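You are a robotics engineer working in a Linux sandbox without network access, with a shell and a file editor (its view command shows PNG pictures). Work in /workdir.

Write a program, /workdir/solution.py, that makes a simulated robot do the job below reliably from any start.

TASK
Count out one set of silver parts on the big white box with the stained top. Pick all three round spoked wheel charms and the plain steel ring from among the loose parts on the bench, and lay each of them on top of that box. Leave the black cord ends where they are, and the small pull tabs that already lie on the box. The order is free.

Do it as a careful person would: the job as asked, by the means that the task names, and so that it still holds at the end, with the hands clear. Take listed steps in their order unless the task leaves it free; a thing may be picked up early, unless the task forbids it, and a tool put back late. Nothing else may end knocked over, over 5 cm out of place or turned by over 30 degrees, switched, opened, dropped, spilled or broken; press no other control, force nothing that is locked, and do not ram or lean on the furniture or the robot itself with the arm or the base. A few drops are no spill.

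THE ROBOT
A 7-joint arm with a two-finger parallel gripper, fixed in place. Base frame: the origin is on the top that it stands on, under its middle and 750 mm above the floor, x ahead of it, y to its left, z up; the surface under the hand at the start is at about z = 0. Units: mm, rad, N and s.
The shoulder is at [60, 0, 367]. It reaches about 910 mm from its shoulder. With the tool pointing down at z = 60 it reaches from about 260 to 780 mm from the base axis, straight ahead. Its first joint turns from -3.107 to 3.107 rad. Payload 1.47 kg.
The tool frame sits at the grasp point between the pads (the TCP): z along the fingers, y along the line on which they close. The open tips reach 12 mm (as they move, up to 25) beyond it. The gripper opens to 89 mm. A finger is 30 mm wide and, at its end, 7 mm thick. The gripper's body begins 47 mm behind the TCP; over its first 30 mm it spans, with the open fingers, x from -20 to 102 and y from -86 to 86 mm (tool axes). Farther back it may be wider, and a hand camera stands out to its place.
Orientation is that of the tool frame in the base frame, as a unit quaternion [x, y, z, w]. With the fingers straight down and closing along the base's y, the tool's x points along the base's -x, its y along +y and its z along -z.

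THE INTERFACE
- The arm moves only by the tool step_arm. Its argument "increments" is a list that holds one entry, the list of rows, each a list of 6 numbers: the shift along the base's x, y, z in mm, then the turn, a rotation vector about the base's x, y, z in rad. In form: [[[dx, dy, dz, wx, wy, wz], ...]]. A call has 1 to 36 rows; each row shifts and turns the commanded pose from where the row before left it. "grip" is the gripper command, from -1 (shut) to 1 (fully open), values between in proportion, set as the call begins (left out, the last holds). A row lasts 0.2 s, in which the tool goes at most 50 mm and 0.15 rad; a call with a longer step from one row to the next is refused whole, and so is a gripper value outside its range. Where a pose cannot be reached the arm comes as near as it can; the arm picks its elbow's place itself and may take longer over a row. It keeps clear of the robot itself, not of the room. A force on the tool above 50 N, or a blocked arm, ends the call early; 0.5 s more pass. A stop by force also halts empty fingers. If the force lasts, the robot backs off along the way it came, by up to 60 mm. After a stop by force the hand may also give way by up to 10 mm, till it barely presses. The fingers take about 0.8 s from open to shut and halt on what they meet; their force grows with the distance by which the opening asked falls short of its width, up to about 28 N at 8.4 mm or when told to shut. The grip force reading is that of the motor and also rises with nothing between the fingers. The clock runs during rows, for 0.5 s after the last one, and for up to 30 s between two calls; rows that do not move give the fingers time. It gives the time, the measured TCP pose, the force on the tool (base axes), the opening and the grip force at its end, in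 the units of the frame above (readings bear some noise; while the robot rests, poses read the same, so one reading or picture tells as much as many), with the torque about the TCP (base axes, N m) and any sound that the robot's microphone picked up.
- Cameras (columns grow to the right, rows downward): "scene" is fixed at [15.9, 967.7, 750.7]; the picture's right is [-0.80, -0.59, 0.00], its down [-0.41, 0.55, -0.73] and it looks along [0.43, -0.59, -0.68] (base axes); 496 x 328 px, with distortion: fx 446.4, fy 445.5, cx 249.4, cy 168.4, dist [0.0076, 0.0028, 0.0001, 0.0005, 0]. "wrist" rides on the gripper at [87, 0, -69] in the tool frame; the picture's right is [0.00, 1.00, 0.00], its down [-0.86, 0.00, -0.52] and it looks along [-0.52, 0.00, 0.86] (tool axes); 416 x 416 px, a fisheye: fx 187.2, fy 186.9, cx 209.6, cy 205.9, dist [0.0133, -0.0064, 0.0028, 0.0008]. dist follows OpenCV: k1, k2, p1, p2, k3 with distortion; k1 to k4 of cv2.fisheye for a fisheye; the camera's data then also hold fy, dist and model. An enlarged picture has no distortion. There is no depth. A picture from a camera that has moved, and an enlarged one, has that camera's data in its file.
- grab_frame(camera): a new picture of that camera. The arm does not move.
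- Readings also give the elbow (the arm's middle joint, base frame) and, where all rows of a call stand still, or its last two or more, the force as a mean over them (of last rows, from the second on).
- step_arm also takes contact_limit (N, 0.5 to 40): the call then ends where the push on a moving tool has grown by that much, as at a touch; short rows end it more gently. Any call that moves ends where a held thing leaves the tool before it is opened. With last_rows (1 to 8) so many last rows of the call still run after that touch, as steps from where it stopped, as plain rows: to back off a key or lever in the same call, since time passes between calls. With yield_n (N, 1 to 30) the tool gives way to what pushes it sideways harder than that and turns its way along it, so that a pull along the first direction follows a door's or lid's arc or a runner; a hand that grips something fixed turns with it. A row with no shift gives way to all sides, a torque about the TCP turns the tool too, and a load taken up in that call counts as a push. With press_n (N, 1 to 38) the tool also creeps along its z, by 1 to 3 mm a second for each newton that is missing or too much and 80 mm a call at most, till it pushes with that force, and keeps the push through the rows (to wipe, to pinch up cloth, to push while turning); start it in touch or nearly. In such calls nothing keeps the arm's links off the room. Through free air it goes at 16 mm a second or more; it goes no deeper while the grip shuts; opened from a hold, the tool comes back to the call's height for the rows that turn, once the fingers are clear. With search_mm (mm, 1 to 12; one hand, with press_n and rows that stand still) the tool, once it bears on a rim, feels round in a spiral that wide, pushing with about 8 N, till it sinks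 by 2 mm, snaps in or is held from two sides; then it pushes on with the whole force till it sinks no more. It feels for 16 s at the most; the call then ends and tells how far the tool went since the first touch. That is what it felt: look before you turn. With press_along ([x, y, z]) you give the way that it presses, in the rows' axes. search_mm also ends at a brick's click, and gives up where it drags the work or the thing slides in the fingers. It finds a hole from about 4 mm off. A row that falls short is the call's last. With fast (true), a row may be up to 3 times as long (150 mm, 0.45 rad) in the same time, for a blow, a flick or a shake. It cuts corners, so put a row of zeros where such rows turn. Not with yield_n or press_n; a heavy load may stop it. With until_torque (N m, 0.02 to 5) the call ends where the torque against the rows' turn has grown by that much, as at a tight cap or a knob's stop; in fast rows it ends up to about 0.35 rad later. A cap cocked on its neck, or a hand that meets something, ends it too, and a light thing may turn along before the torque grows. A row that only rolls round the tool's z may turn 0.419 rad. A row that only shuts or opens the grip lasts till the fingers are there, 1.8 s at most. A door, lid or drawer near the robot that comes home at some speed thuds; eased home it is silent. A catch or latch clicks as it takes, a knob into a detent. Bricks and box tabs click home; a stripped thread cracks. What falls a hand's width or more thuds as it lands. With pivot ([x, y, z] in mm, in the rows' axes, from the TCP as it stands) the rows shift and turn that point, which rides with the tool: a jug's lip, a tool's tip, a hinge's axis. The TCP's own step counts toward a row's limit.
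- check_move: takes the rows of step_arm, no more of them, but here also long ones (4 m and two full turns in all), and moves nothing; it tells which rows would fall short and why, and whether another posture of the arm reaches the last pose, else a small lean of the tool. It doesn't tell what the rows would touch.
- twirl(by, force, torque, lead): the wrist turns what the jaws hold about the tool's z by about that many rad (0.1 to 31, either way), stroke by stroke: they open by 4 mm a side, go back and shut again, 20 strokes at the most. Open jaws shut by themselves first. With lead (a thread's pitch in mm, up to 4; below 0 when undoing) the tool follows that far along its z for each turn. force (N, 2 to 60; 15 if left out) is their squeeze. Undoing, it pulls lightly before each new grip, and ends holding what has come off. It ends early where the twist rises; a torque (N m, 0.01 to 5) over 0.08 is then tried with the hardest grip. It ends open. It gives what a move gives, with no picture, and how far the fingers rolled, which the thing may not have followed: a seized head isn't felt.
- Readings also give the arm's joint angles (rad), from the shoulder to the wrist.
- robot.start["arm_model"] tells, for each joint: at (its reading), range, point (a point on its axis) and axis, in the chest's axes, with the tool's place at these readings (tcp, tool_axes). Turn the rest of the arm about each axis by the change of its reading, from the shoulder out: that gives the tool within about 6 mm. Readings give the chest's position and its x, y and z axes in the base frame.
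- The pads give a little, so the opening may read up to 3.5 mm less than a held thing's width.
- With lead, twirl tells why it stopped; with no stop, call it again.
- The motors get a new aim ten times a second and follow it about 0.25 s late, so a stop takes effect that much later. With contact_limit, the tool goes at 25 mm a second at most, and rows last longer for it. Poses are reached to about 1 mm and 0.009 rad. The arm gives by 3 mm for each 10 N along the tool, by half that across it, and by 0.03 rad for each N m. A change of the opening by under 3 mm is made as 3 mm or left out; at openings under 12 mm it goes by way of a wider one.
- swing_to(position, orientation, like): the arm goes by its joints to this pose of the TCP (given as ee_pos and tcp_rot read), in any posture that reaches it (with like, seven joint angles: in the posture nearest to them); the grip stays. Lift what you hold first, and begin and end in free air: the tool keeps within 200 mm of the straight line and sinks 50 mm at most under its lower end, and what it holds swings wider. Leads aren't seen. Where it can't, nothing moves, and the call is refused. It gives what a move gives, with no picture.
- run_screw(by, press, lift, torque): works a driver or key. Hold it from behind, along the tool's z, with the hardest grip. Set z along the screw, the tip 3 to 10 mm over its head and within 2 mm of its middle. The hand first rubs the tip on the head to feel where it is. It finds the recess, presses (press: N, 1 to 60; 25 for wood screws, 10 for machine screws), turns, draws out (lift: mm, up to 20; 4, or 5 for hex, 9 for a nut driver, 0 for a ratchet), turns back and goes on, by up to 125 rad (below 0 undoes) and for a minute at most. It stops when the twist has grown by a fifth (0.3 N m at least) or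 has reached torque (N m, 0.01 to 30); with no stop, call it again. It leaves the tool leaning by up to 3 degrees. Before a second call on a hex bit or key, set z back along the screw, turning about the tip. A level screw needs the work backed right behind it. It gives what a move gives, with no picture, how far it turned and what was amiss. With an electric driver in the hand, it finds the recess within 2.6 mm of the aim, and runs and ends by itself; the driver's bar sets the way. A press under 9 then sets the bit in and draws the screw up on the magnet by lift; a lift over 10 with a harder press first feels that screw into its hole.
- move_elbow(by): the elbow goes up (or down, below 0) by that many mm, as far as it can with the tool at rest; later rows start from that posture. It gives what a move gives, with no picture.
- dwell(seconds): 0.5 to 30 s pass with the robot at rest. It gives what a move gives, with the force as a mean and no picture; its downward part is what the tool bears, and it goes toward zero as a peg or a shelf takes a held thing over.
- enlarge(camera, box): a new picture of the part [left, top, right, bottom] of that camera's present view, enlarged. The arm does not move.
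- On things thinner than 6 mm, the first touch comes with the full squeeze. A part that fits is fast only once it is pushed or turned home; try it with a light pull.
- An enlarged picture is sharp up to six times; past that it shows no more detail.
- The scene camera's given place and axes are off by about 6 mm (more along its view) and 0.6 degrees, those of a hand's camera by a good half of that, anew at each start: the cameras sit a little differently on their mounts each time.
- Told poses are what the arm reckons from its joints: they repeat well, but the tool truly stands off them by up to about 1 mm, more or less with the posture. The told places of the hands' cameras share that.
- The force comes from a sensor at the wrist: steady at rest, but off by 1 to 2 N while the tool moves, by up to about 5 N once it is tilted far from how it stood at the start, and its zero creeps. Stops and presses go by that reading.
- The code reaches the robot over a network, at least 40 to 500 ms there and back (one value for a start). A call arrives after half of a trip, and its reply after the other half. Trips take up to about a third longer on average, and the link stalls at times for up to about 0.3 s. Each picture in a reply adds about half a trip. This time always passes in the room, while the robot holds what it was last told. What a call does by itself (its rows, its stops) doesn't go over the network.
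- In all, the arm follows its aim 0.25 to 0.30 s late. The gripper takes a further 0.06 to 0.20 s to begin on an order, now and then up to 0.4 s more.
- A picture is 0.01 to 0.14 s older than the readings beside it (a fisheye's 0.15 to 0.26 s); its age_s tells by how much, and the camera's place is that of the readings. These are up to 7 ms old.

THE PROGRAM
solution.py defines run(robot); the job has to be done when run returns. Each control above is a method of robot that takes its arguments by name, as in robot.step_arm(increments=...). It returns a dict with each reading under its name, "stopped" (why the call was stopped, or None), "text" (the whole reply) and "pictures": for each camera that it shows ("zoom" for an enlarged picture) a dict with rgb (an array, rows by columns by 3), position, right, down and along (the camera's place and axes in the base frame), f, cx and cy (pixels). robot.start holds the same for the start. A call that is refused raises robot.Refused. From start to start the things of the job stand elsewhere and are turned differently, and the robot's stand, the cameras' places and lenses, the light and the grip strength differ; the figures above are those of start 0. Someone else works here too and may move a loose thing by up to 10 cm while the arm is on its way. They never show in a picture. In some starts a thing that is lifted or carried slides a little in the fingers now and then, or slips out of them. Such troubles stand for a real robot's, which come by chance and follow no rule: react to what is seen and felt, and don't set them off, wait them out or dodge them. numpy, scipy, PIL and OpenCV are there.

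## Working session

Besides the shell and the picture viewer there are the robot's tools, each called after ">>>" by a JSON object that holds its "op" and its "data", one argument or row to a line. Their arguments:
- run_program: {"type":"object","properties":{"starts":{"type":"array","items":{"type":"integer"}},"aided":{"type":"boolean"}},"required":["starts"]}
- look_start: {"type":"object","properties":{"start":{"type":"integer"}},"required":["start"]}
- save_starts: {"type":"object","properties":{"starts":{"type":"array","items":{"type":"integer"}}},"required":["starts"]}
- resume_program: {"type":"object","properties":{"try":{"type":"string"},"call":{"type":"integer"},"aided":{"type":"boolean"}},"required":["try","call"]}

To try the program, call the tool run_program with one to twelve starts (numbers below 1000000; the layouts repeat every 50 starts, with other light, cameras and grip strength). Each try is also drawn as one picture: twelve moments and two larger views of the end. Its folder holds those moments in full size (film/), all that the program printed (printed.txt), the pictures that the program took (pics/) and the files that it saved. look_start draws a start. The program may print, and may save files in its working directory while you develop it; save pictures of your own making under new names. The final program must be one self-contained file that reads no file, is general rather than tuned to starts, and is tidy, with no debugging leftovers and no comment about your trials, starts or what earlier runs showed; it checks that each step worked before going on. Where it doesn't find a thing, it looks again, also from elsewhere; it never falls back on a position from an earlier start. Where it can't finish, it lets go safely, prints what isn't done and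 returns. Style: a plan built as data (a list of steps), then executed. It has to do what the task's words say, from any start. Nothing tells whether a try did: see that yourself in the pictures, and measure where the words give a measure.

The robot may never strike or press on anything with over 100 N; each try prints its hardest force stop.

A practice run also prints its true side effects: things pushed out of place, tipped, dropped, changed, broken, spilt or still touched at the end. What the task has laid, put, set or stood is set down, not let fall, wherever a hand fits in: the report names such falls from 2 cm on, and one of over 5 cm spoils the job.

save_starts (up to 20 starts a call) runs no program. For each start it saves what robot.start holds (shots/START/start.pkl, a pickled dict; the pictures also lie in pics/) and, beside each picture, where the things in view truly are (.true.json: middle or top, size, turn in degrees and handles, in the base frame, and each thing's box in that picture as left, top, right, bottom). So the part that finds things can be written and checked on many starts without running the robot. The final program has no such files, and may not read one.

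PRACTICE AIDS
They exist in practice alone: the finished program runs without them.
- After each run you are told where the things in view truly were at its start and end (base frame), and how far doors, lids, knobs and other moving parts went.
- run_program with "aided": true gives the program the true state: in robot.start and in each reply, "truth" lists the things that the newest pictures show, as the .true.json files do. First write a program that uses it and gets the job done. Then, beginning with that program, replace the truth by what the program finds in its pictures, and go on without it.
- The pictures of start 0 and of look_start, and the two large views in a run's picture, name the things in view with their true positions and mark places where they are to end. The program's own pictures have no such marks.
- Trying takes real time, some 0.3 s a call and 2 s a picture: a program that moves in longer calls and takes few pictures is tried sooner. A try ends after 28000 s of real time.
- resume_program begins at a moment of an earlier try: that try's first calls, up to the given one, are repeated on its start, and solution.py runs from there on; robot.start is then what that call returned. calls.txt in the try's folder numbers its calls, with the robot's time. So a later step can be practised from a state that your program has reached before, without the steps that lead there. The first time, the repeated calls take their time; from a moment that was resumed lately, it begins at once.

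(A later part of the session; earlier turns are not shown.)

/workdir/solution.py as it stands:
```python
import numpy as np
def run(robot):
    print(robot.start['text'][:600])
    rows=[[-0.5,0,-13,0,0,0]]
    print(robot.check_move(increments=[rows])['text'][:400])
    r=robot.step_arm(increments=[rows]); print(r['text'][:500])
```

```bash
cd /workdir; ls; wc -l dev/main.py; cat dev/main.py | sed -n 1,420p
```

```text
dev
pics
runs
shots
solution.py
start0
939 dev/main.py
"""Lay the three wheel charms and the steel ring on top of the stained white box.

Lengths are in mm and angles in rad, in the base frame. A hand pose is the array
[x, y, z, yaw, lean]: the middle of the fingertips, the heading of the hand's camera side,
and how far the fingers point out towards that side.
"""
from collections import namedtuple
from functools import lru_cache, partial
from itertools import cycle, islice, product

import cv2
import numpy as np
from scipy import ndimage, optimize
from scipy.spatial.transform import Rotation

CHARM, RING, CORD_END = "wheel charm", "steel ring", "cord end"
WANTED = {RING: 1, CHARM: 3}
RADIUS = {CHARM: 16.5, RING: 11.5, CORD_END: 12.0}
LEAST_SCORE = {CHARM: 0.33, RING: 0.42}
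PART_HEIGHT = 4.0
BENCH, BOX_TOP = 0.0, 90.0
BOX_SIZE = np.array([300.0, 240.0])
BOX_BORDER = 15.0          # parts have to lie wholly inside this border of the top
CLUTTER_HEIGHT = 135.0     # taken for whatever is neither bare bench nor the box
CLUTTER_OVERHANG = 0.35    # how far its walls may lean out unseen, for each mm of height
LAYER_STEP = 55.0          # the clutter is mapped at the bench and at two heights this far apart

SHOULDER = np.array([60.0, 0.0, 367.0])
WRIST_REACH = 642.0
MAX_TWIST = 2.8
FULL_GAP = 88.9
TIP = 24.0                 # from the TCP to the fingertips
HALF_FINGER = 15.0
CAMERA_OFFSET = 87.0       # from the fingers' axis
TRAVEL_HEIGHT = 180.0
SURVEY_HEIGHT = 260.0
BOX_VIEW_HEIGHT = 300.0
NEAR = 25.0                # height of the last look before a touch
LIFT = 16.0                # parts are carried this low, so that a slip does no harm
GRASP_PLAY, RELEASE_PLAY = 14.0, 10.0

Thing = namedtuple("Thing", "kind xy level score")
Step = namedtuple("Step", "name act done tries vital", defaults=[False])


class Setback(Exception):
    """A move or a look did not turn out as it should have."""


# ---------------------------------------------------------------- geometry

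def length(vectors):
    return np.linalg.norm(vectors, axis=-1)


def heading(angle):
    return np.stack([np.cos(angle), np.sin(angle)], -1)


def turned(angle):
    return np.array([heading(angle), heading(angle + np.pi / 2)]).T


def around(count):
    return heading(np.arange(count) * 2 * np.pi / count)


def azimuth(xy):
    return np.arctan2(xy[..., 1] - SHOULDER[1], xy[..., 0] - SHOULDER[0])


def stretch(xy):
    return length(xy[..., :2] - SHOULDER[:2])


def at_height(xy, z):
    return np.concatenate([xy, np.full(xy.shape[:-1] + (1,), z)], -1)


def outside_box(box, xy):
    """How far these points lie outside the box's outline; negative inside it."""
    beyond = np.abs((xy - box[:2]) @ turned(box[2])) - BOX_SIZE / 2
    return length(np.maximum(beyond, 0)) + np.minimum(beyond.max(-1), 0)


def box_points(box, shares):
    """Points of the box's top, given as shares from -1 to 1 of its length and width."""
    return box[:2] + (np.asarray(shares) * BOX_SIZE / 2) @ turned(box[2]).T


def tool_axes(poses):
    """The tool's x, y and z axes as columns."""
    c, s = np.cos(poses[..., 3]), np.sin(poses[..., 3])
    up, out = np.cos(poses[..., 4]), np.sin(poses[..., 4])
    rows = [[c * up, s, c * out], [s * up, -c, s * out], [out, 0 * c, -up]]
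    return np.stack([np.stack(row, -1) for row in rows], -2)


def resting(xy, level, yaw, lean):
    """The pose in which the fingertips just touch that level."""
    return np.array([*xy, level + HALF_FINGER * abs(np.sin(lean)), yaw, lean])


def shifted(poses, xy=(0, 0), up=0.0):
    return poses + [*xy, up, 0, 0]


def backed(poses, height):
    """The poses drawn back along the fingers until they are at least that high."""
    fingers = tool_axes(poses)[..., 2]
    poses = poses.copy()
    poses[..., :3] += fingers * np.maximum(height - poses[..., 2:3], 0) / fingers[..., 2:]
    return poses


def sampled(poses, step, turn):
    path = [poses[0]]
    for a, b in zip(poses, poses[1:]):
        count = int(max(length((b - a)[:3]) / step, length((b - a)[3:]) / turn)) + 1
        path.extend(np.linspace(a, b, count + 1)[1:])


def in_reach(poses):
    fingers = tool_axes(poses)[..., 2]
    outward = at_height(heading(azimuth(poses)), 0.0)
    outward -= fingers * (outward * fingers).sum(-1, keepdims=True)
    wrist = poses[..., :3] - (TIP + 246.7) * fingers - 76 * outward / length(outward)[..., None]
    return ((length(wrist - SHOULDER) <= WRIST_REACH) & (stretch(wrist) >= 130)
            & (np.abs(poses[..., 3] - azimuth(poses)) <= MAX_TWIST))


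def viewpoint(xy, height, twist=0.0, lean=0.0):
    """The pose within reach that comes nearest to holding the fingertips above xy."""
    pose = np.array([*xy, height, azimuth(xy) + twist, lean])
    outward = heading(azimuth(pose))
    pose = shifted(pose, outward * max(300 - stretch(pose), 0))
    while stretch(pose) > 500 and not in_reach(shifted(pose, 10 * outward)):
        pose = shifted(pose, -10 * outward)
    return pose


@lru_cache
def hand_skin(gap, load):
    """Points on the hand, and on a held disc of radius load, in tool axes from the fingertips."""
    half, knuckle = gap / 2, 62 + 0.27 * gap
    fingers = [(0, 15, half + 7, 6), (12, 15, half + 9, 10), (25, 17, half + 20, 14),
               (38, 20, (half + 20 + knuckle) / 2, 14), (50, 20, knuckle, 14), (70, 20, knuckle, 14)]
    cuts = [(depth, -wide, wide, side * half, side * outer, pitch)
            for depth, wide, outer, pitch in fingers for side in (1, -1)]
    cuts += [(depth, back, front, -wide, wide, 18) for depth, back, front, wide in
             [(54, -25, 25, 52), (80, -31, 31, 52), (105, -37, 37, 52), (140, -37, 37, 52), (174, -55, 55, 55),
              (101, -58, -37, 25), (139, -58, -37, 25), (69, 72, 107, 14), (93, 37, 107, 14), (117, 37, 107, 14)]]
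    points = [(x, y, -depth) for depth, x0, x1, y0, y1, pitch in cuts
              for x in np.linspace(x0, x1, int(abs(x1 - x0) / pitch) + 2)
              for y in np.linspace(y0, y1, int(abs(y1 - y0) / pitch) + 2) if x in (x0, x1) or y in (y0, y1)]
    return np.vstack([points, at_height(load * around(12), -PART_HEIGHT / 2)])


# ---------------------------------------------------------------- pictures

class Grid:
    """A level square of cells; the first index runs along x, the second along y."""

    def __init__(self, centre, half, pitch):
        self.pitch = pitch
        self.corner = np.asarray(centre, float) - half
        steps = np.arange(0.0, 2 * half + pitch / 2, pitch)
        self.xy = self.corner + np.stack(np.meshgrid(steps, steps, indexing="ij"), -1)

    def read(self, layer, xy):
        at = (np.asarray(xy) - self.corner) / self.pitch
        return ndimage.map_coordinates(layer, at.reshape(-1, 2).T, order=1, mode="nearest").reshape(at.shape[:-1])

    def distance(self, mask):
        """Each cell's distance from the mask; negative inside it."""
        return (ndimage.distance_transform_edt(~mask) - ndimage.distance_transform_edt(mask)) * self.pitch

    def morph(self, mask, operation, radius):
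        size = 2 * round(radius / self.pitch) + 1
        disc = cv2.getStructuringElement(cv2.MORPH_ELLIPSE, (size, size))
        return cv2.morphologyEx(mask.astype(np.uint8), operation, disc) > 0


class View:
    """A picture and its camera, corrected by a mounting error (shift and turn in the camera's axes)."""

    def __init__(self, picture, mount_error=np.zeros(6), mask_hand=False):
        self.picture, self.mask_hand = picture, mask_hand
        axes = np.array([picture[k] for k in ("right", "down", "along")], float).T
        self.place = picture["position"] + axes @ mount_error[:3]
        self.axes = axes @ Rotation.from_rotvec(mount_error[3:]).as_matrix()

    def local(self, points):
        return (points - self.place) @ self.axes

    def on_level(self, local, z):
        ray = self.axes @ local
        return (self.place + ray * (z - self.place[2]) / ray[2])[:2]

    def moved_along_rays(self, xy, z, new_z):
        return self.place[:2] + (xy - self.place[:2]) * (self.place[2] - new_z) / (self.place[2] - z)

    def pixels(self, local):
        camera = self.picture
        side = length(local[..., :2]) + 1e-9
        k = camera.get("dist", np.zeros(4))
        if camera.get("model") == "fisheye":
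            r = np.arctan2(side, local[..., 2])
            r = r * np.polyval([k[3], k[2], k[1], k[0], 1], r * r)
        else:
            r = side / np.maximum(local[..., 2], 1e-3)
            r = r * np.polyval([k[1], k[0], 1], np.minimum(r * r, 2))
        focal = [camera["f"], camera.get("fy", camera["f"])]
        return local[..., :2] * (r / side)[..., None] * focal + [camera["cx"], camera["cy"]]

    def shows(self, points):
        local = self.local(points)
        uv = self.pixels(local)
        seen = ((uv >= 1) & (uv <= np.array(self.picture["rgb"].shape[1::-1]) - 2)).all(-1)
        seen &= local[..., 2] > 0.5 * length(local)
        return seen & (local[..., 1] < 0.06 * local[..., 2]) if self.mask_hand else seen

    def from_above(self, grid, z):
        """The level z as seen from straight above, and which of its cells the picture shows."""
        points = at_height(grid.xy, z)
        uv = self.pixels(self.local(points)).clip(-9, 9999).astype(np.float32)
        top = cv2.remap(self.picture["rgb"].astype(np.float32), uv, None, cv2.INTER_LINEAR,
                        borderMode=cv2.BORDER_REPLICATE)
        return top + 4, self.shows(points)


def white_balanced(top, seen):
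    shade = top.mean(-1)
    return top / np.median(top[seen & (shade >= np.percentile(shade[seen], 60))], axis=0)


def edge_field(top, pitch, blur, faint):
    """Edge directions as doubled angles, of length near 1 wherever the contrast per mm beats faint."""
    gx, gy = np.gradient(cv2.GaussianBlur(np.log(top), (0, 0), blur / pitch), pitch, axis=(0, 1))
    field = ((gx + 1j * gy) ** 2).mean(-1)
    return field / (np.abs(field) + faint ** 2)


def match(layer, kernel):
    """The mean agreement of the layer with the kernel laid on each cell."""
    kernel = kernel / np.abs(kernel).sum()
    sides = (np.real, np.imag) if np.iscomplexobj(layer) else (np.real,)
    return sum(cv2.filter2D(side(layer).astype(np.float32), -1, side(kernel).astype(np.float32),
                            borderType=cv2.BORDER_CONSTANT) for side in sides)


def distinct(things):
    """One finding for each place: a charm's rim or a cord end's outline can also pass for a ring."""
    kept = []
    for thing in sorted(things, key=lambda thing: ((CHARM, CORD_END, RING).index(thing.kind), -thing.score)):
        if all(length(thing.xy - other.xy) > 15 for other in kept):
            kept.append(thing)
    return kept


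def find_parts(view, centre, radius, level):
    """The charms and rings near centre, known by their circular edges and a charm's spokes."""
    grid = Grid(centre, radius + 20, 0.5)
    top, seen = view.from_above(grid, level + PART_HEIGHT / 2)
    field = edge_field(top, grid.pitch, 0.45, 0.03) * seen
    offset = Grid((0, 0), 18, grid.pitch).xy @ [1, 1j]
    distance, angle = np.abs(offset), np.angle(offset)

    def circling(inner, outer, sectors):
        band = (distance >= inner) & (distance <= outer)
        sector = np.floor((angle + np.pi) / (2 * np.pi) * sectors) % sectors
        each = np.sort([match(field, (band & (sector == k)) * np.exp(2j * angle)) for k in range(sectors)], axis=0)
        return (each.mean(0) + each[:2].mean(0)) / 2

    scores = {CHARM: 0.6 * circling(12, 17.5, 6) - 0.5 * circling(4.5, 9, 1), RING: circling(7.5, 12.2, 6)}
    shade = np.log(top.mean(-1))
    glare = match(shade, distance < 5) - match(shade, (distance > 14) & (distance < 17)) > 0.12
    allowed = {CHARM: seen, RING: seen & ~glare}
    parts = []
    for kind, score in scores.items():
        peaks = (score == ndimage.maximum_filter(score, 25)) & (score > LEAST_SCORE[kind]) & allowed[kind]
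        for peak in zip(*np.nonzero(peaks)):
            weight = np.maximum(score - 0.8 * score[peak], 0) * (length(grid.xy - grid.xy[peak]) < 4)
            xy = np.tensordot(weight, grid.xy, 2) / weight.sum()
            parts.append(Thing(kind, xy, level, float(score[peak])))
    return [part for part in distinct(parts) if length(part.xy - centre) <= radius]


def find_cord_ends(view, centre, radius):
    """The small black lumps on the bench near centre."""
    grid = Grid(centre, radius + 20, 1.0)
    top, seen = view.from_above(grid, BENCH + PART_HEIGHT)
    shade = cv2.GaussianBlur(top.mean(-1), (0, 0), 1)
    dark = grid.morph(seen & (shade < 0.42 * ndimage.grey_closing(shade, 25)), cv2.MORPH_OPEN, 2)
    labels, count = ndimage.label(dark)
    lumps = [grid.xy[labels == k + 1] for k in range(count)]
    return [Thing(CORD_END, cells.mean(0), BENCH, 1.0) for cells in lumps
            if 50 < len(cells) < 500 and length(cells.mean(0) - centre) <= radius]


def find_tabs(view, box, centre, radius):
    """Points of the box's top that are greyer or far sharper than the stain around them."""
    grid = Grid(centre, radius, 1.0)
    top, seen = view.from_above(grid, BOX_TOP + 1)
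    brown = cv2.GaussianBlur(np.log(top[..., 0] / top[..., 2]), (0, 0), 2)[::2, ::2]
    gx, gy = np.gradient(cv2.GaussianBlur(np.log(top.mean(-1)), (0, 0), 0.8))
    sharp = np.sqrt(cv2.GaussianBlur(gx ** 2 + gy ** 2, (0, 0), 2.5))[::2, ::2]
    tab = (ndimage.median_filter(brown, 17) - brown > 0.07) | (sharp > 2.4 * ndimage.median_filter(sharp, 17) + 0.01)
    tab &= (seen & (outside_box(box, grid.xy) < -BOX_BORDER))[::2, ::2]
    return grid.xy[::2, ::2][ndimage.binary_opening(tab, np.ones((2, 2)))]


def find_bare_bench(view, grid, box):
    """The cells in which this view shows pale, colourless bench, or only a small thing lying on it."""
    top, seen = view.from_above(grid, BENCH)
    seen &= length(grid.xy - view.place[:2]) < 1.6 * view.place[2]
    for z in np.linspace(BENCH, BOX_TOP, 5):
        seen &= outside_box(box, view.moved_along_rays(grid.xy, BENCH, z)) > 0
    top = white_balanced(top, seen)
    shade = top.mean(-1)
    bare = seen & (shade > 0.35) & (length(top / shade[..., None] - 1) < 0.13)
    bare = grid.morph(grid.morph(bare, cv2.MORPH_OPEN, 12), cv2.MORPH_CLOSE, 20)
    return grid.morph(bare, cv2.MORPH_OPEN, 32)


def spot_box(view):
    """The pose (x, y, turn) at which a pale rectangle of the box's size most clearly has a brown middle."""
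    grid = Grid(SHOULDER[:2], 1100, 6.0)
    top, seen = view.from_above(grid, BOX_TOP)
    top = white_balanced(top, seen)
    shade = top.mean(-1)
    brown = ((top[..., 0] - top[..., 2]) / shade).clip(-0.3, 0.3)
    pale = seen & (shade > 0.3)
    field = edge_field(top, grid.pitch, 4.0, 0.006) * seen
    offset = Grid((0, 0), 180, grid.pitch).xy
    candidates = []
    for turn in np.radians(np.arange(0, 180, 3)):
        beyond = np.abs(offset @ turned(turn)) - BOX_SIZE / 2
        out = beyond.max(-1)
        edges = (np.abs(out) < 5) * np.where(beyond[..., 0] > beyond[..., 1], 1, -1) * np.exp(2j * turn)
        stain = (match(brown, out < -65) - match(brown, (out < -8) & (out > -35))) / 0.06
        score = match(field, edges).clip(0) * stain.clip(0, 1) * match(pale, out < -8) ** 4
        best = np.unravel_index(score.argmax(), score.shape)
        candidates.append((score[best], np.array([*grid.xy[best], turn])))
    score, box = max(candidates, key=lambda candidate: candidate[0])
    return box if score > 0.3 else None


def fit_box(view, guess):
    """The guess moved onto the edges of the box's top, or None unless at least three of them show."""
    grid = Grid(guess[:2], 240, 1.0)
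    top, seen = view.from_above(grid, BOX_TOP)
    field = edge_field(top, grid.pitch, 1.2, 0.02) * seen
    normals = around(4)
    outline = normals[:, None] + np.linspace(-0.92, 0.92, 60)[:, None] * normals[:, None, ::-1]
    scale = np.array([1, 1, 150])

    def support(layer, box):
        across = np.exp(2j * box[2]) * (normals @ [1, 1j])[:, None] ** 2
        return (grid.read(layer, box_points(box, outline)) * across.conj()).real.mean(1)

    box = guess
    for blur in (10.0, 4.0, 1.2):
        layer = ndimage.gaussian_filter(field, blur)
        simplex = box * scale + np.vstack([np.zeros(3), 2 * blur * np.eye(3)])
        box = optimize.minimize(lambda pose: -support(layer, pose / scale).mean(), simplex[0], method="Nelder-Mead",
                                options={"initial_simplex": simplex, "xatol": 0.1}).x / scale
    return box if np.sort(support(layer, box))[1] > 0.35 else None


def fit_mount(sightings):
    """The hand camera's mounting error that makes sightings (picture, ray, z) of one point agree, and their spread."""
    def scatter(error):
        places = np.array([View(picture, error).on_level(ray, z) for picture, ray, z in sightings])
        return (places - places.mean(0)).ravel()

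    usual = np.repeat([3.0, 0.006], 3)
    error = optimize.least_squares(lambda e: np.r_[scatter(e) / 0.7, e / usual], np.zeros(6), x_scale=usual).x
    return error, np.abs(scatter(error)).max()


# ---------------------------------------------------------------- what is known, and the moves it allows

class World:
    def __init__(self):
        self.grid = Grid(SHOULDER[:2], 1000, 4.0)
        self.mount_error = None
        self.box = None
        self.bench_pictures = []
        self.bare = np.zeros(self.grid.xy.shape[:2], bool)
        self.layers = np.zeros(self.bare.shape + (3,))
        self.margin = 6.0
        self.searched = np.zeros_like(self.bare)
        self.things = []
        self.tabs = np.empty((0, 2))

    def hand_view(self, picture, mask_hand=True):
        return View(picture, np.zeros(6) if self.mount_error is None else self.mount_error, mask_hand)

    def map_bench(self, *pictures):
        """Redraw the bare bench and the clutter from the latest wide pictures; what a camera saw through is free."""
        grid = self.grid
        self.bench_pictures = [*self.bench_pictures, *pictures][-10:]
        views = [self.hand_view(picture) for picture in self.bench_pictures]
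        masks = [find_bare_bench(view, grid, self.box) for view in views]
        self.bare = np.any(masks, 0)
        from_box = outside_box(self.box, grid.xy)
        layers = [grid.distance(grid.morph(~self.bare & (from_box > 16), cv2.MORPH_OPEN, 8))]
        for z in (LAYER_STEP, 2 * LAYER_STEP):
            clutter = (layers[0] < CLUTTER_OVERHANG * z) & (from_box > 3)
            doubtful = clutter & (layers[0] > 0)
            clutter[doubtful] = ~np.any([grid.read(mask * 1.0, view.moved_along_rays(grid.xy[doubtful], z, BENCH)) > 0.7
                                         for view, mask in zip(views, masks)], 0)
            layers.append(grid.distance(clutter))
        self.layers = np.dstack(layers)

    def room(self, xy, z=CLUTTER_HEIGHT):
        """The level distance from the clutter at that height."""
        cells = np.moveaxis((xy - self.grid.corner) / self.grid.pitch, -1, 0)
```

```bash
cd /workdir; sed -n 420,900p dev/main.py
```

```text
        cells = np.moveaxis((xy - self.grid.corner) / self.grid.pitch, -1, 0)
        at = np.reshape(np.broadcast_arrays(*cells, z / LAYER_STEP), (3, -1))
        return ndimage.map_coordinates(self.layers, at, order=1, mode="nearest").reshape(cells.shape[1:])

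    def note_bench(self, view, centre, radius):
        """Replace what was known of this patch of bench by what the view shows."""
        found = [thing for thing in distinct(find_parts(view, centre, radius, BENCH) + find_cord_ends(view, centre, radius))
                 if self.room(thing.xy, BENCH) > 0 and outside_box(self.box, thing.xy) > 0]

        def covered(xy):
            return (length(xy - centre) < radius - 10) & view.shows(at_height(xy, BENCH))

        self.things = found + [old for old in self.things if old.level != BENCH or not (
            covered(old.xy) or any(length(old.xy - new.xy) < 20 for new in found))]
        self.searched |= covered(self.grid.xy)

    def note_box_top(self, views):
        """Replace what was known of the box's top by what these (view, centre, radius) show."""
        self.things = [thing for thing in self.things if thing.level == BENCH]
        parts = [part for view, centre, radius in views for part in find_parts(view, centre, radius, BOX_TOP)]
        self.things += [part for part in distinct(parts) if outside_box(self.box, part.xy) < 0]
        self.tabs = np.vstack([find_tabs(view, self.box, centre, radius) for view, centre, radius in views])
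        for thing in self.things:
            self.tabs = self.tabs[length(self.tabs - thing.xy) > RADIUS[thing.kind] + 6]

    def forget(self, thing):
        self.things = [other for other in self.things if other is not thing]

    def is_laid(self, part):
        return part.level == BOX_TOP and outside_box(self.box, part.xy) <= -RADIUS[part.kind] - BOX_BORDER

    def count_on_box(self):
        return sum(thing.level == BOX_TOP for thing in self.things)

    def has_found_all(self):
        return all(sum(thing.kind == kind for thing in self.things) >= count for kind, count in WANTED.items())

    def has_laid(self, kind, count):
        return sum(thing.kind == kind and self.is_laid(thing) for thing in self.things) >= count

    def next_patch(self, focus):
        """The middle of the patch of unsearched bench that is most worth a look, or None."""
        xy = self.grid.xy
        left = self.bare & ~self.searched & (length(xy - self.box[:2]) < 750) & (stretch(xy) < 850) & (length(xy) > 250)
        left = self.grid.morph(left, cv2.MORPH_OPEN, 8)
        worth = ndimage.uniform_filter(left * np.exp(-length(xy - focus) / 200), int(190 / self.grid.pitch))
        worth *= (self.room(xy) > 30) & (outside_box(self.box, xy) > 50) & (ndimage.distance_transform_edt(~left) < 20)
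        return xy[np.unravel_index(worth.argmax(), worth.shape)] if left.any() and worth.max() > 1e-5 else None

    def viewing_twist(self, xy, liked):
        """The twist of the hand, near the liked one, at which its camera does not look at xy across a wall."""
        twists = np.linspace(-2.6, 2.6, 15)
        cameras = xy + CAMERA_OFFSET * heading(azimuth(xy) + twists)
        room = np.minimum(self.room(cameras), outside_box(self.box, cameras))
        return twists[(np.minimum(room, 40) - 8 * np.abs(twists - liked)).argmax()]

    def from_others(self, xy, level, part):
        """How far these points are from all small things on that level but the part."""
        discs = [(*thing.xy, RADIUS[thing.kind]) for thing in self.things if thing.level == level and thing is not part]
        discs = np.array(discs + [(*tab, 2) for tab in self.tabs[::3] if level == BOX_TOP]).reshape(-1, 3)
        return (length(xy[..., None, :] - discs[:, :2]) - discs[:, 2]).min(-1, initial=999)

    def clearance(self, poses, part, gap, load=0.0):
        """The room to spare around the hand in each pose; negative where it is too near something or out of reach."""
        skin = hand_skin(gap, load)
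        points = poses[..., None, :3] + skin @ np.swapaxes(tool_axes(poses), -1, -2)
        xy, z = points[..., :2], points[..., 2]
        lowest = z + 1 - np.minimum(-0.3 * skin[:, 2], self.margin)  # only the fingertips may touch down
        spare = np.maximum(self.room(xy, z), z - CLUTTER_HEIGHT)
        spare = np.where(lowest < BOX_TOP, np.minimum(spare, outside_box(self.box, xy)), spare) - self.margin
        for level, height in ((BENCH, LIFT + PART_HEIGHT), (BOX_TOP, PART_HEIGHT + 2)):
            low = (z > level - 2) & (z < level + height)
            spare[low] = np.minimum(spare[low], self.from_others(xy[low], level, part) - 2)
        return np.where(in_reach(poses) & (lowest.min(-1) > BENCH), spare.min(-1), -99)

    def way_down_clearance(self, poses, level, part, gap):
        """The least clearance on the way down along the fingers to each pose."""
        spare = np.full(len(poses), np.inf)
        for height in (0, 15, 35, 60, 90, 120):
            clear = spare > 0
            stage = backed(poses[clear], min(level + height, TRAVEL_HEIGHT))
            spare[clear] = np.minimum(spare[clear], self.clearance(stage, part, gap))
        return spare

    def plan_grasp(self, part, liked_yaw):
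        """An upright pose in which the open fingers stand on the bench on both sides of the part, or None."""
        yaws = liked_yaw + np.radians(np.arange(-225, 226, 15))
        poses = np.array([resting(part.xy, BENCH, yaw, 0.0) for yaw in yaws])
        spare = self.way_down_clearance(poses, BENCH, part, 2 * RADIUS[part.kind] + GRASP_PLAY)
        merit = np.where(spare > 0, np.minimum(spare, 8) - 2.5 * np.abs(yaws - liked_yaw), -np.inf)
        return poses[merit.argmax()] if spare.max() > 0 else None

    def free_spots(self, part):
        """Places on the box where the part would lie well inside the border and apart from all else."""
        spots = box_points(self.box, Grid((0, 0), 160, 5.0).xy.reshape(-1, 2) / (BOX_SIZE / 2))
        spots = spots[outside_box(self.box, spots) <= -RADIUS[part.kind] - BOX_BORDER - 6]
        return spots[self.from_others(spots, BOX_TOP, part) > RADIUS[part.kind] + 7]

    def plan_lay(self, part):
        """The pose in which to let go of the part on the box, leaning no more than the reach asks, or None."""
        poses = np.array([resting(xy, BOX_TOP, azimuth(xy) + twist, lean) for xy in self.free_spots(part)
                          for twist in np.radians([-30, -15, 0, 15, 30]) for lean in np.radians(np.arange(0, 40, 3))])
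        poses = poses[in_reach(poses)]
        cost = 400 * poses[:, 4] + 20 * np.abs(poses[:, 3] - azimuth(poses)) + 0.5 * length(poses[:, :2] - part.xy)
        poses, gap = poses[cost.argsort()], 2 * RADIUS[part.kind] + RELEASE_PLAY
        for batch in np.array_split(poses, len(poses) // 200 + 1):
            batch = batch[self.way_down_clearance(batch, BOX_TOP, part, gap) > 1]
            if len(batch):
                return batch[0]
        return None

    def plan_carry(self, part, grasp, lay):
        """Waypoints that keep the part low over the bench, climb close by the box, and end just over its top."""
        start, end = shifted(grasp, up=LIFT), shifted(lay, up=LIFT)
        radius = RADIUS[part.kind]

        def is_clear(route):
            return self.clearance(sampled(route, 12, 0.12), part, 2 * radius, radius).min() > 0

        def risk(climb):
            """Grows with the way spent high over the bench, and with the clutter that a fallen part could roll to."""
            line = np.linspace(climb[1][:2], end[:2], 30)
            high_way = (outside_box(self.box, line) > 0).mean() * length(line[-1] - line[0])
            return 0.06 * high_way + 0.08 * max(160 - self.room(line[0]), 0) + 5 * (climb[1][4] - end[4])

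        crests = [shifted(resting(end[:2] + reach * way, BOX_TOP, end[3], lean), up=LIFT) for reach in range(90, 211, 20)
                  for way in around(30) for lean in np.linspace(end[4], max(end[4], 0.5), 3)]
        climbs = sorted(([shifted(crest, up=BENCH - BOX_TOP), crest, end] for crest in crests
                         if outside_box(self.box, crest[:2]) > radius + 25 and self.room(crest[:2]) > 40), key=risk)
        climbs = list(islice(filter(is_clear, climbs), 5))
        places = (start[:2] + end[:2]) / 2 + Grid((0, 0), 300, 50.0).xy.reshape(-1, 2)
        detours = [[np.array([*xy, *start[2:]])] for xy in places[self.room(places) > 40]]
        routes = sorted(([start, *detour, *climb] for detour in [[], *detours] for climb in climbs),
                        key=lambda route: len(sampled(route, 44, 0.13)))
        overhead = [start, backed(start, TRAVEL_HEIGHT), backed(end, TRAVEL_HEIGHT), end]
        return next(filter(is_clear, routes), overhead)

    def pressing_poses(self, part):
        """Poses in which the end of the shut fingers bears on the part, and how awkward each is."""
        radius, poses, awkward = RADIUS[part.kind], [], []
        for lean, inset in product(np.radians([0, 5, 10, 15, 20, 25, 30]), range(-6, 37, 6)):
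            sunk = max(inset - radius + 2, 0) * np.tan(lean)  # inset: from the fingers' low corner to the part's middle
            if sunk < 2.2 and inset < 2 * HALF_FINGER + radius - 8:
                for yaw, side in product(azimuth(part.xy) + np.radians(np.arange(-156, 157, 12)), (1, -1)):
                    xy = part.xy + side * (HALF_FINGER * np.cos(lean) - inset) * heading(yaw)
                    poses.append(resting(xy, part.level + PART_HEIGHT - sunk, yaw, side * lean))
                    awkward.append(10 * lean + 0.3 * abs(inset - (0 if lean else HALF_FINGER)))
        return np.array(poses), np.array(awkward)

    def plan_slide(self, part):
        """Where to press on the part with the shut fingers and the shift that brings it to a better place, or None."""
        if part.level == BOX_TOP:
            goals = sorted(self.free_spots(part), key=lambda xy: length(xy - part.xy))[:200:5]
        else:
            goals = (part.xy + reach * way for reach in (35, 55, 80, 110, 140) for way in around(16))
            goals = filter(partial(self.is_easy_to_grasp, part), goals)
        poses, awkward = self.pressing_poses(part)
        at_start = self.way_down_clearance(poses, part.level, part, 0.0)
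        poses, awkward, at_start = poses[at_start > 0], awkward[at_start > 0], at_start[at_start > 0]
        for goal in goals if len(poses) else ():
            track = np.linspace(part.xy, goal, 12)
            room = np.minimum(self.from_others(track, part.level, part), np.abs(outside_box(self.box, track)))
            if room[2:].min() < min(room[0], RADIUS[part.kind] + 3):
                continue
            spare = np.min([at_start, self.way_down_clearance(shifted(poses, goal - part.xy), part.level, part, 0.0),
                            *(self.clearance(shifted(poses, xy - part.xy), part, 0.0) for xy in track[1:-1:2])], 0)
            if spare.max() > 0:
                return poses[np.where(spare > 0, np.minimum(spare, 10) - awkward, -np.inf).argmax()], goal - part.xy
        return None

    def is_easy_to_grasp(self, part, xy):
        """Whether the part could be grasped at xy, and also if it stopped well short of it."""
        places = (xy, part.xy + 0.6 * (xy - part.xy))
        poses = np.array([[resting(place, BENCH, azimuth(place) + twist, 0.0) for twist in np.radians(np.arange(-150, 151, 15))]
                          for place in places])
        return self.clearance(poses, part, 2 * RADIUS[part.kind] + GRASP_PLAY).max(1).min() > 3


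# ---------------------------------------------------------------- the arm

class Arm:
    def __init__(self, robot):
        self.robot, self.reading = robot, robot.start

    @property
    def rotation(self):
        return Rotation.from_quat(self.reading["tcp_rot"])

    @property
    def pose(self):
        axes = self.rotation.as_matrix()
        tips = self.reading["ee_pos"] + TIP * axes[:, 2]
        yaw = np.arctan2(axes[0, 1], -axes[1, 1])
        full_turns = round((azimuth(tips) - self.reading["joint angles"][6] - yaw) / (2 * np.pi))
        return np.array([*tips, yaw + 2 * np.pi * full_turns, np.arcsin(axes[2, 0])])

    def send(self, rows, **options):
        """Run the rows; returns why they were cut short, or None."""
        for first in range(0, len(rows), 36):
            self.reading = self.robot.step_arm(increments=[rows[first:first + 36].tolist()], **options)
            if self.reading["stopped"]:
                return self.reading["stopped"]
        return None

    def rows(self, poses, step):
        path = sampled([self.pose, *poses], step, 0.13)
        axes = tool_axes(path)
        axes[0] = self.rotation.as_matrix()
        turns = Rotation.from_matrix(axes[1:] @ axes[:-1].transpose(0, 2, 1)).as_rotvec()
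        return np.hstack([np.diff(path[:, :3] - TIP * axes[..., 2], axis=0), turns])

    def go(self, *poses, step=44, **options):
        stopped = self.send(self.rows(poses, step), **options)
        if stopped or length((self.pose - poses[-1])[:3]) > 6:
            raise Setback(stopped or "the hand did not get there")

    def creep(self, pose):
        """Go slowly, and stop at any touch."""
        self.go(pose, step=5, contact_limit=4)

    def rise(self):
        if self.pose[2] < TRAVEL_HEIGHT - 5:
            self.go(backed(self.pose, TRAVEL_HEIGHT))

    def travel(self, pose):
        """Go up, round the base, and down along the fingers to the pose."""
        self.rise()
        start, above = self.pose, backed(pose, TRAVEL_HEIGHT)
        arc = np.linspace(start, above, 5)
        arc[:, :2] = SHOULDER[:2] + (np.linspace(stretch(start), stretch(above), 5)[:, None]
                                     * heading(np.linspace(azimuth(start), azimuth(above), 5)))
        self.go(*arc[1:])
        if pose[2] < above[2]:
            self.creep(pose)

    def touch(self, pose):
        """Come down gently on what should be felt at the pose's height."""
        stopped = self.send(self.rows([shifted(pose, up=-7)], 3), contact_limit=3)
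        if not stopped or "as was asked" not in stopped or abs(self.pose[2] - pose[2]) > 5:
            raise Setback("the fingers did not touch down at the expected height")

    def open(self, gap):
        self.send(np.zeros((1, 6)), grip=2 * gap / FULL_GAP - 1)

    def pinch(self):
        """Shut the fingers while they bear lightly on the bench, so that the pads get under a thin part's equator."""
        self.send(np.zeros((3, 6)), press_n=4)
        self.send(np.zeros((5, 6)), press_n=4, grip=-1)

    def drag(self, shift):
        count = int(length(shift) / 5) + 1
        rows = np.vstack([np.zeros((2, 6)), np.tile([*shift / count, 0, 0, 0, 0], (count, 1))])
        self.send(rows, press_n=3, press_along=[0, 0, -1])

    def holds(self, kind):
        return abs(self.reading["finger_gap"] - 2 * RADIUS[kind]) < 4

    def settle(self):
        self.reading = self.robot.dwell(seconds=0.5)

    def picture(self, camera):
        return self.robot.grab_frame(camera=camera)["pictures"][camera]

    def close_up(self, xy, level):
        """An enlarged picture from the hand's camera that takes in these points."""
        start = self.robot.start
        back = Rotation.from_quat(start["tcp_rot"]) * self.rotation.inv()
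        camera = View(start["pictures"]["wrist"])
        local = camera.local(back.apply(at_height(xy, level) - self.reading["ee_pos"]) + start["ee_pos"])
        flat = local[:, :2] / np.maximum(local[:, 2:], 1)
        low, high = flat.min(0).clip(-1.6, 1.2), flat.max(0).clip(-1.2, 1.6)
        window = at_height(np.array(list(product(*zip(low, high)))), 1.0)
        inner = np.sort(camera.pixels(window), axis=0)[1:3]
        return self.robot.enlarge(camera="wrist", box=inner.round().astype(int).ravel().tolist())["pictures"]["zoom"]


# ---------------------------------------------------------------- the job

class Job:
    def __init__(self, robot):
        self.arm, self.world = Arm(robot), World()
        self.world.bench_pictures.append(robot.start["pictures"]["wrist"])
        self.focus = None          # where the search for a missing part begins
        self.search_twist = 0.0
        self.box_sides = cycle([0.0, -0.3, 0.3])
        self.tried = []            # places at which the hand has gone for a part
        self.way_back = None       # while a part is held: its kind and the pose it was taken in

    def look_from(self, pose):
        self.arm.travel(pose)
        self.arm.settle()

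    def look_at_bench(self, centre, radius, height):
        self.look_from(viewpoint(centre, height, self.world.viewing_twist(centre, self.search_twist)))
        self.world.map_bench(self.arm.picture("wrist"))
        view = self.world.hand_view(self.arm.close_up(centre + (radius + 15) * around(16), BENCH))
        self.world.note_bench(view, centre, radius)

    def look_at_box(self, guess):
        """Measure the box and what lies on it from above; returns whether the box is there."""
        arm, world = self.arm, self.world
        side = next(self.box_sides)
        self.look_from(viewpoint(guess[:2] - 150 * heading(azimuth(guess) + side), BOX_VIEW_HEIGHT, side, lean=0.3))
        corners = np.array(list(product((-1, 1), repeat=2)))
        box = fit_box(world.hand_view(arm.close_up(box_points(guess, 1.15 * corners), BOX_TOP)), guess)
        if box is None:
            return False
        world.box = box
        halves = [box_points(box, corners * [0.6, 1.05] + [end, 0]) for end in (-0.5, 0.5)]
        world.note_box_top([(world.hand_view(arm.close_up(half, BOX_TOP)), half.mean(0), 145) for half in halves])
        world.map_bench()
        return True

    def find_box(self):
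        """Spot the box in the scene picture and confirm it from above, moving the arm aside if it is not seen."""
        for swing in (0.0, -0.6, 1.2):
            if swing:
                self.look_from(viewpoint(SHOULDER[:2] + 400 * heading(azimuth(self.arm.pose) + swing), SURVEY_HEIGHT))
            for view in (View(self.arm.picture("scene")), None):
                guess = spot_box(view or self.world.hand_view(self.arm.picture("wrist")))
                if guess is not None and self.look_at_box(guess):
                    return
        raise Setback("the box is not to be seen")

    def check_box(self, added=0):
        """See the box afresh, and from other sides too if fewer parts show on it than should."""
        expected = self.world.count_on_box() + added
        for _ in range(3):
            if not self.look_at_box(self.world.box):
                self.find_box()
            if self.world.count_on_box() >= expected:
                break

    def search(self):
        """Look over one more patch of bench; when none is left, begin again with the camera on the other side."""
        world = self.world
        centre = world.next_patch(world.box[:2] if self.focus is None else self.focus)
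        if centre is None:
            world.searched[:] = False
            self.search_twist = 2.0 if self.search_twist <= 0 else -2.0
            self.check_box()
        else:
            self.look_at_bench(centre, 145, SURVEY_HEIGHT)

    def miss(self, xy, reason):
        """Have the search begin anew around the place where a part went missing."""
        self.focus = xy
        self.world.searched[:] = False
        return Setback(reason)

    def calibrate(self):
        """Find how the hand's camera sits on its mount by looking at one part from four sides."""
        world = self.world
        parts = [thing for thing in world.things if thing.kind in WANTED]
        if not parts:
            return self.search()
        part = min(parts, key=lambda part: abs(stretch(part.xy) - 500) - 300 * part.score)
        sightings, z = [], part.level + PART_HEIGHT / 2
        for twist in (-2.3, -0.8, 0.8, 2.3):
            self.look_from(viewpoint(part.xy, TRAVEL_HEIGHT, twist))
            view = View(self.arm.close_up(part.xy + 60 * around(8), part.level))
            sightings += [(view.picture, view.local(at_height(seen.xy, z)), z)
                          for seen in find_parts(view, part.xy, 20, part.level)[:1]]
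        if len(sightings) < 3:
            world.forget(part)
            raise self.miss(part.xy, f"a {part.kind} is no longer where it was")
        error, spread = fit_mount(sightings)
        if spread > 2.5:
            raise Setback("the sightings disagree")
        world.mount_error = error
        self.check_box()

    def tries_at(self, part):
        return sum(length(part.xy - xy) < 10 for xy in self.tried)

    def advance(self, kind):
        """Do the next thing that brings one more part of this kind onto the box."""
        world = self.world
        parts = [thing for thing in world.things
                 if thing.kind == kind and not world.is_laid(thing) and self.tries_at(thing) < 5]
        if not parts:
            return self.search()
        part = min(parts, key=lambda part: self.tries_at(part) + length(part.xy - world.box[:2]) / 2000 - part.score / 2)
        self.tried.append(part.xy)
        if part.level == BOX_TOP:
            self.slide(part)
            return self.check_box()
        part = self.inspect(part)
        lay = world.plan_lay(part)
        if lay is None:
            self.check_box()
            raise Setback("no free place on the box was seen within reach")
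        grasp = world.plan_grasp(part, lay[3])
        if grasp is None:
            return self.slide(part)
        self.transfer(part, grasp, lay)

    def inspect(self, part):
        """The part as it shows from close above, with its surroundings noted afresh."""
        world = self.world
        self.look_at_bench(part.xy, 105, TRAVEL_HEIGHT)
        for seen in world.things:
            if seen.kind == part.kind and seen.level == BENCH and length(seen.xy - part.xy) < 30:
                return seen
        raise self.miss(part.xy, f"a {part.kind} is no longer where it was")

    def slide(self, part):
        """Draw the part to a better place with the shut fingertips."""
        arm, world = self.arm, self.world
        plan = world.plan_slide(part)
        if plan is None:
            raise Setback(f"the hand cannot get at a {part.kind}")
        press, shift = plan
        arm.open(0.0)
        arm.travel(backed(press, press[2] + 7))
        arm.touch(press)
        arm.drag(shift)
        arm.go(shifted(arm.pose, up=8))
        arm.rise()
        arm.open(FULL_GAP)
        world.forget(part)
        world.things.append(part._replace(xy=part.xy + 0.8 * shift))

    def transfer(self, part, grasp, lay):
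        """Pick the part up, carry it over and set it down, then see what lies on the box."""
        arm, world = self.arm, self.world
        route = world.plan_carry(part, grasp, lay)
        arm.open(2 * RADIUS[part.kind] + GRASP_PLAY)
        self.look_from(shifted(grasp, up=NEAR))
        view = world.hand_view(arm.close_up(part.xy + 35 * around(8), BENCH), mask_hand=False)
        world.forget(part)
        seen = [seen for seen in find_parts(view, part.xy, 8, BENCH) if seen.kind == part.kind]
        if not seen:
            raise self.miss(part.xy, f"the {part.kind} is not between the fingers")
        grasp = shifted(grasp, (seen[0].xy - part.xy) / 2)
        arm.creep(shifted(grasp, up=12))
        arm.touch(grasp)
        arm.pinch()
        if not arm.holds(part.kind):
            arm.open(2 * RADIUS[part.kind] + GRASP_PLAY)
            raise self.miss(part.xy, f"the fingers missed the {part.kind}")
        self.way_back = part.kind, grasp
        arm.go(*route)
        self.set_down(part.kind, lay)
        self.focus = lay[:2]
        world.searched[:] = False
        self.check_box(added=1)

    def set_down(self, kind, pose):
        self.arm.touch(pose)
        self.arm.open(2 * RADIUS[kind] + RELEASE_PLAY)
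        self.way_back = None
        self.arm.go(backed(self.arm.pose, pose[2] + NEAR), step=10)
        self.arm.rise()
        self.arm.open(FULL_GAP)

    def recover(self):
        """Put a part that is still held back where it was taken, and get the empty hand clear."""
        arm = self.arm
        arm.settle()
        carried, self.way_back = self.way_back, None
        if carried:
            kind, grasp = carried
            self.miss(grasp[:2] if arm.holds(kind) else arm.pose[:2], "")
            if arm.holds(kind):
                arm.travel(shifted(grasp, up=LIFT))
                self.set_down(kind, grasp)
        arm.rise()
        arm.open(FULL_GAP)
        if carried:
            self.check_box()

    def withdraw(self):
        self.arm.travel(viewpoint(SHOULDER[:2] + 380 * heading(azimuth(self.arm.pose)), SURVEY_HEIGHT))

    def is_clear(self):
        return self.arm.pose[2] > TRAVEL_HEIGHT and stretch(self.arm.pose) < 400


def make_plan(job):
    world = job.world
```

```bash
cd /workdir; cat dev/t15.py; cat dev/footer.py; cat dev/mk.sh; cat dev/ds.py; ls runs
```

```text
from main import *; from ds import *
import time
np.set_printoptions(precision=2,suppress=True,linewidth=150)
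def world(run,n=8):
    log=open(run+'/log.txt').readlines()
    me=np.array([float(x) for x in re.findall(r'-?\d+\.\d*',[l for l in log if 'mount' in l][0].split('mount')[1])[:6]]); me[3:]=np.radians(me[3:])
    W=World(); W.mount_error=me; W.box=np.array([float(x) for x in [l for l in log if '] box [' in l][1].split('box [')[1].split(']')[0].split()])
    t0=time.time(); W.map_bench(*[pic(f) for f in sorted(glob.glob(run+'/pics/*wrist.png'))[:n]]); print('map',time.time()-t0)
    return W
if __name__=='__main__':
  for run,s in (('../runs/012_start4',4),('../runs/012_start8',8)):
    W=world(run,10); room=roomf(s)
    base=[Thing(CORD_END,room(*p)[:2],BENCH,1) for p in ((270,400),(380,530))]
    print('rim',[round(float(W.room(room(450,y)[:2]))) for y in range(250,500,25)])
    for kind,p in ((RING,(535,568)),(CHARM,(530,620)),(RING,(538,660)),(CHARM,(527,525)),(CHARM,(447,404)),(CHARM,(480,390)),(CHARM,(495,390)),(CHARM,(505,470)),(RING,(490,280)),(RING,(505,480)),(CHARM,(480,740)),(CHARM,(300,750))):
        part=Thing(kind,room(*p)[:2],BENCH,1); W.things=base+[part]; t0=time.time()
        lay=W.plan_lay(part); g=W.plan_grasp(part,lay[3])
        if g is None:
            r=W.plan_slide(part); print(kind,p,'slide',None if r is None else (r[0][:3]-[*part.xy,0],np.degrees(r[0][3:]),r[1]),round(time.time()-t0,1))
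        else:
            r=W.plan_carry(part,g,lay); print(kind,p,'route',[tuple(np.round([*q[:3],np.degrees(q[4])]).astype(int).tolist()) for q in r],len(sampled(r,44,.13)),round(time.time()-t0,1))
    for p in ((320,540),(400,280)):
        part=Thing(CHARM,room(*p)[:2],BENCH,1); W.things=base+[part]; t0=time.time()
        lay=W.plan_lay(part); g=W.plan_grasp(part,lay[3]); r=W.plan_carry(part,g,lay); print(p,'route',[tuple(np.round([*q[:3],np.degrees(q[4])]).astype(int).tolist()) for q in r],len(sampled(r,44,.13)),round(time.time()-t0,1))
    for p in ((560,570),(558,640),(600,520)):
        part=Thing(CHARM,room(*p)[:2],BOX_TOP,1); W.things=base+[part]; t0=time.time()
        r=W.plan_slide(part); print('box',p,'slide',None if r is None else (r[0][:3]-[*part.xy,0],np.degrees(r[0][3:]),r[1]),round(time.time()-t0,1))


# ---- practice logging
import time as _time, pickle as _pickle, traceback as _tb
np.set_printoptions(precision=2, suppress=True, linewidth=170)
_log = []
_state = {"truth": {}, "n": 0, "clock": 0, "last": []}
def _L(*a):
    _log.append(f"[{_state['n']} t={_state['clock']:.1f}] " + " ".join(str(x) for x in a))
class _Robot:
    def __init__(s, r): s.r = r; s.start = r.start; s.Refused = r.Refused; s.note(r.start)
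    def note(s, rep):
        _state["clock"] = rep.get("clock", _state["clock"])
        for t in rep.get("truth", []) or []:
            if "box top" in t["name"]: _state["box"] = t
        if rep.get("truth"): _state["last"] = rep["truth"]
        if "heard" in rep.get("text", ""): _L("HEARD", [l for l in rep["text"].splitlines() if "heard" in l])
    def __getattr__(s, k):
        def f(**kw):
            rep = getattr(s.r, k)(**kw); _state["n"] += 1; s.note(rep); return rep
        return f
def _err(xy, name):
    c = [np.array(t["centre"][:2]) - xy for t in _state["last"] if t["name"] == name and "centre" in t]
    return min(c, key=length).round(1) if c else None
def _wrap(cls, name, fmt):
    old = getattr(cls, name) if isinstance(cls, type) else cls[name]
    def new(*a, **k):
        r = old(*a, **k); fmt(r, *a, **k); return r
    if isinstance(cls, type): setattr(cls, name, new)
    else: cls[name] = new
def _things(w, level):
    return " ".join(f"{t.kind[:2]}({t.xy[0]:.0f},{t.xy[1]:.0f})" + (f"s{t.score:.2f}e{_err(t.xy, t.kind)}" if t.kind != CORD_END else "") for t in w.things if t.level == level)
_wrap(Arm, "send", lambda r, a, rows, **k: (r or "contact_limit" in k or k.get("press_n") and len(rows) > 3) and _L("send", len(rows), k, "->", a.pose, "gap", a.reading["finger_gap"], "F", a.reading["force"], (r or "")[:60]))
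_wrap(World, "note_bench", lambda r, w, v, c, rad: _L("bench", c, rad, _things(w, BENCH)))
_wrap(World, "note_box_top", lambda r, w, v: _L("box", w.box, (w.box[:2] - _state["box"]["top"][:2]) if "box" in _state else "", _things(w, BOX_TOP), "tabs", len(w.tabs)))
_wrap(World, "plan_lay", lambda r, w, p: _L("lay", r))
_wrap(World, "plan_grasp", lambda r, w, p, y: _L("grasp", p.kind, r))
_wrap(World, "plan_slide", lambda r, w, p: _L("SLIDE", r))
_wrap(World, "plan_carry", lambda r, w, *a: _L("route", [q.round(1).tolist() for q in r]))
_wrap(globals(), "fit_mount", lambda r, s: _L("mount", r[0][:3], np.degrees(r[0][3:]), round(r[1], 2), len(s)))
_wrap(globals(), "fit_box", lambda r, v, g: r is None and _L("BOX FIT FAILED", g))
_wrap(globals(), "find_parts", lambda r, v, c, rad, l: rad < 30 and _L("near", [(t.kind[:2], (t.xy - c).round(1).tolist(), round(t.score, 2), str(_err(t.xy, t.kind))) for t in r]))
_print = print
def print(*a):
    _L("PRINT", *a); _print(f"[{_state['n']}]", *a)
_run = run
def run(robot):
    try:
        _run(_Robot(robot))
    except Exception:
        _L(_tb.format_exc()); _print(_tb.format_exc()[-900:])
    _print("calls", _state["n"], "clock", _state["clock"], "slides", sum("SLIDE" in l for l in _log))
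    open("log.txt", "w").write("\n".join(_log) + "\n")
cat /workdir/dev/main.py /workdir/dev/footer.py > /workdir/solution.py
import glob,json,numpy as np,cv2,re
def truth(start):
    i=start%50; th={}
    for c in ('scene','wrist'):
        for t in json.load(open(f'/workdir/shots/{i}/pics/000_{c}.true.json'))['things']:
            th[(t['name'],tuple(t.get('centre',t.get('top'))))]=t
    return list(th.values())
def pic(f):
    c={k:(np.array(v) if isinstance(v,list) else v) for k,v in json.load(open(f[:-4]+'.json')).items()}
    c['rgb']=cv2.imread(f)[:,:,::-1].copy(); return c
def roomf(start):
    from scipy.spatial.transform import Rotation as Rot
    b=[t for t in truth(start) if 'box top' in t['name']][0]
    rot=np.radians(b['yaw']+93); R=Rot.from_euler('z',rot)
    return lambda x,y,z=0:R.apply([x-671,y-651,0])+[b['top'][0],b['top'][1],z]
def survey(start):
    fs=sorted(glob.glob(f'/workdir/runs/009_start{start}/pics/*.png'))[2:]
    tags='full1 cell1 cell2 carton full2 cell3 box1 full3 box2 boxnear scenebox scell1 scell2 hover'.split()
    return {t:pic(f) for t,f in zip(tags,fs)}
STARTS=[1,2,7,9,13,19,53,55]
002_start1
003_start0
004_start6
005_start4
005_start6
006_start11
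006_start14
006_start4
006_start8
007_start11
007_start61
008_start14
009_start1
009_start13
009_start19
009_start2
009_start53
009_start55
009_start7
009_start9
010_start1
010_start2
011_start1
012_start11
012_start15
012_start4
012_start8
013_start4
```

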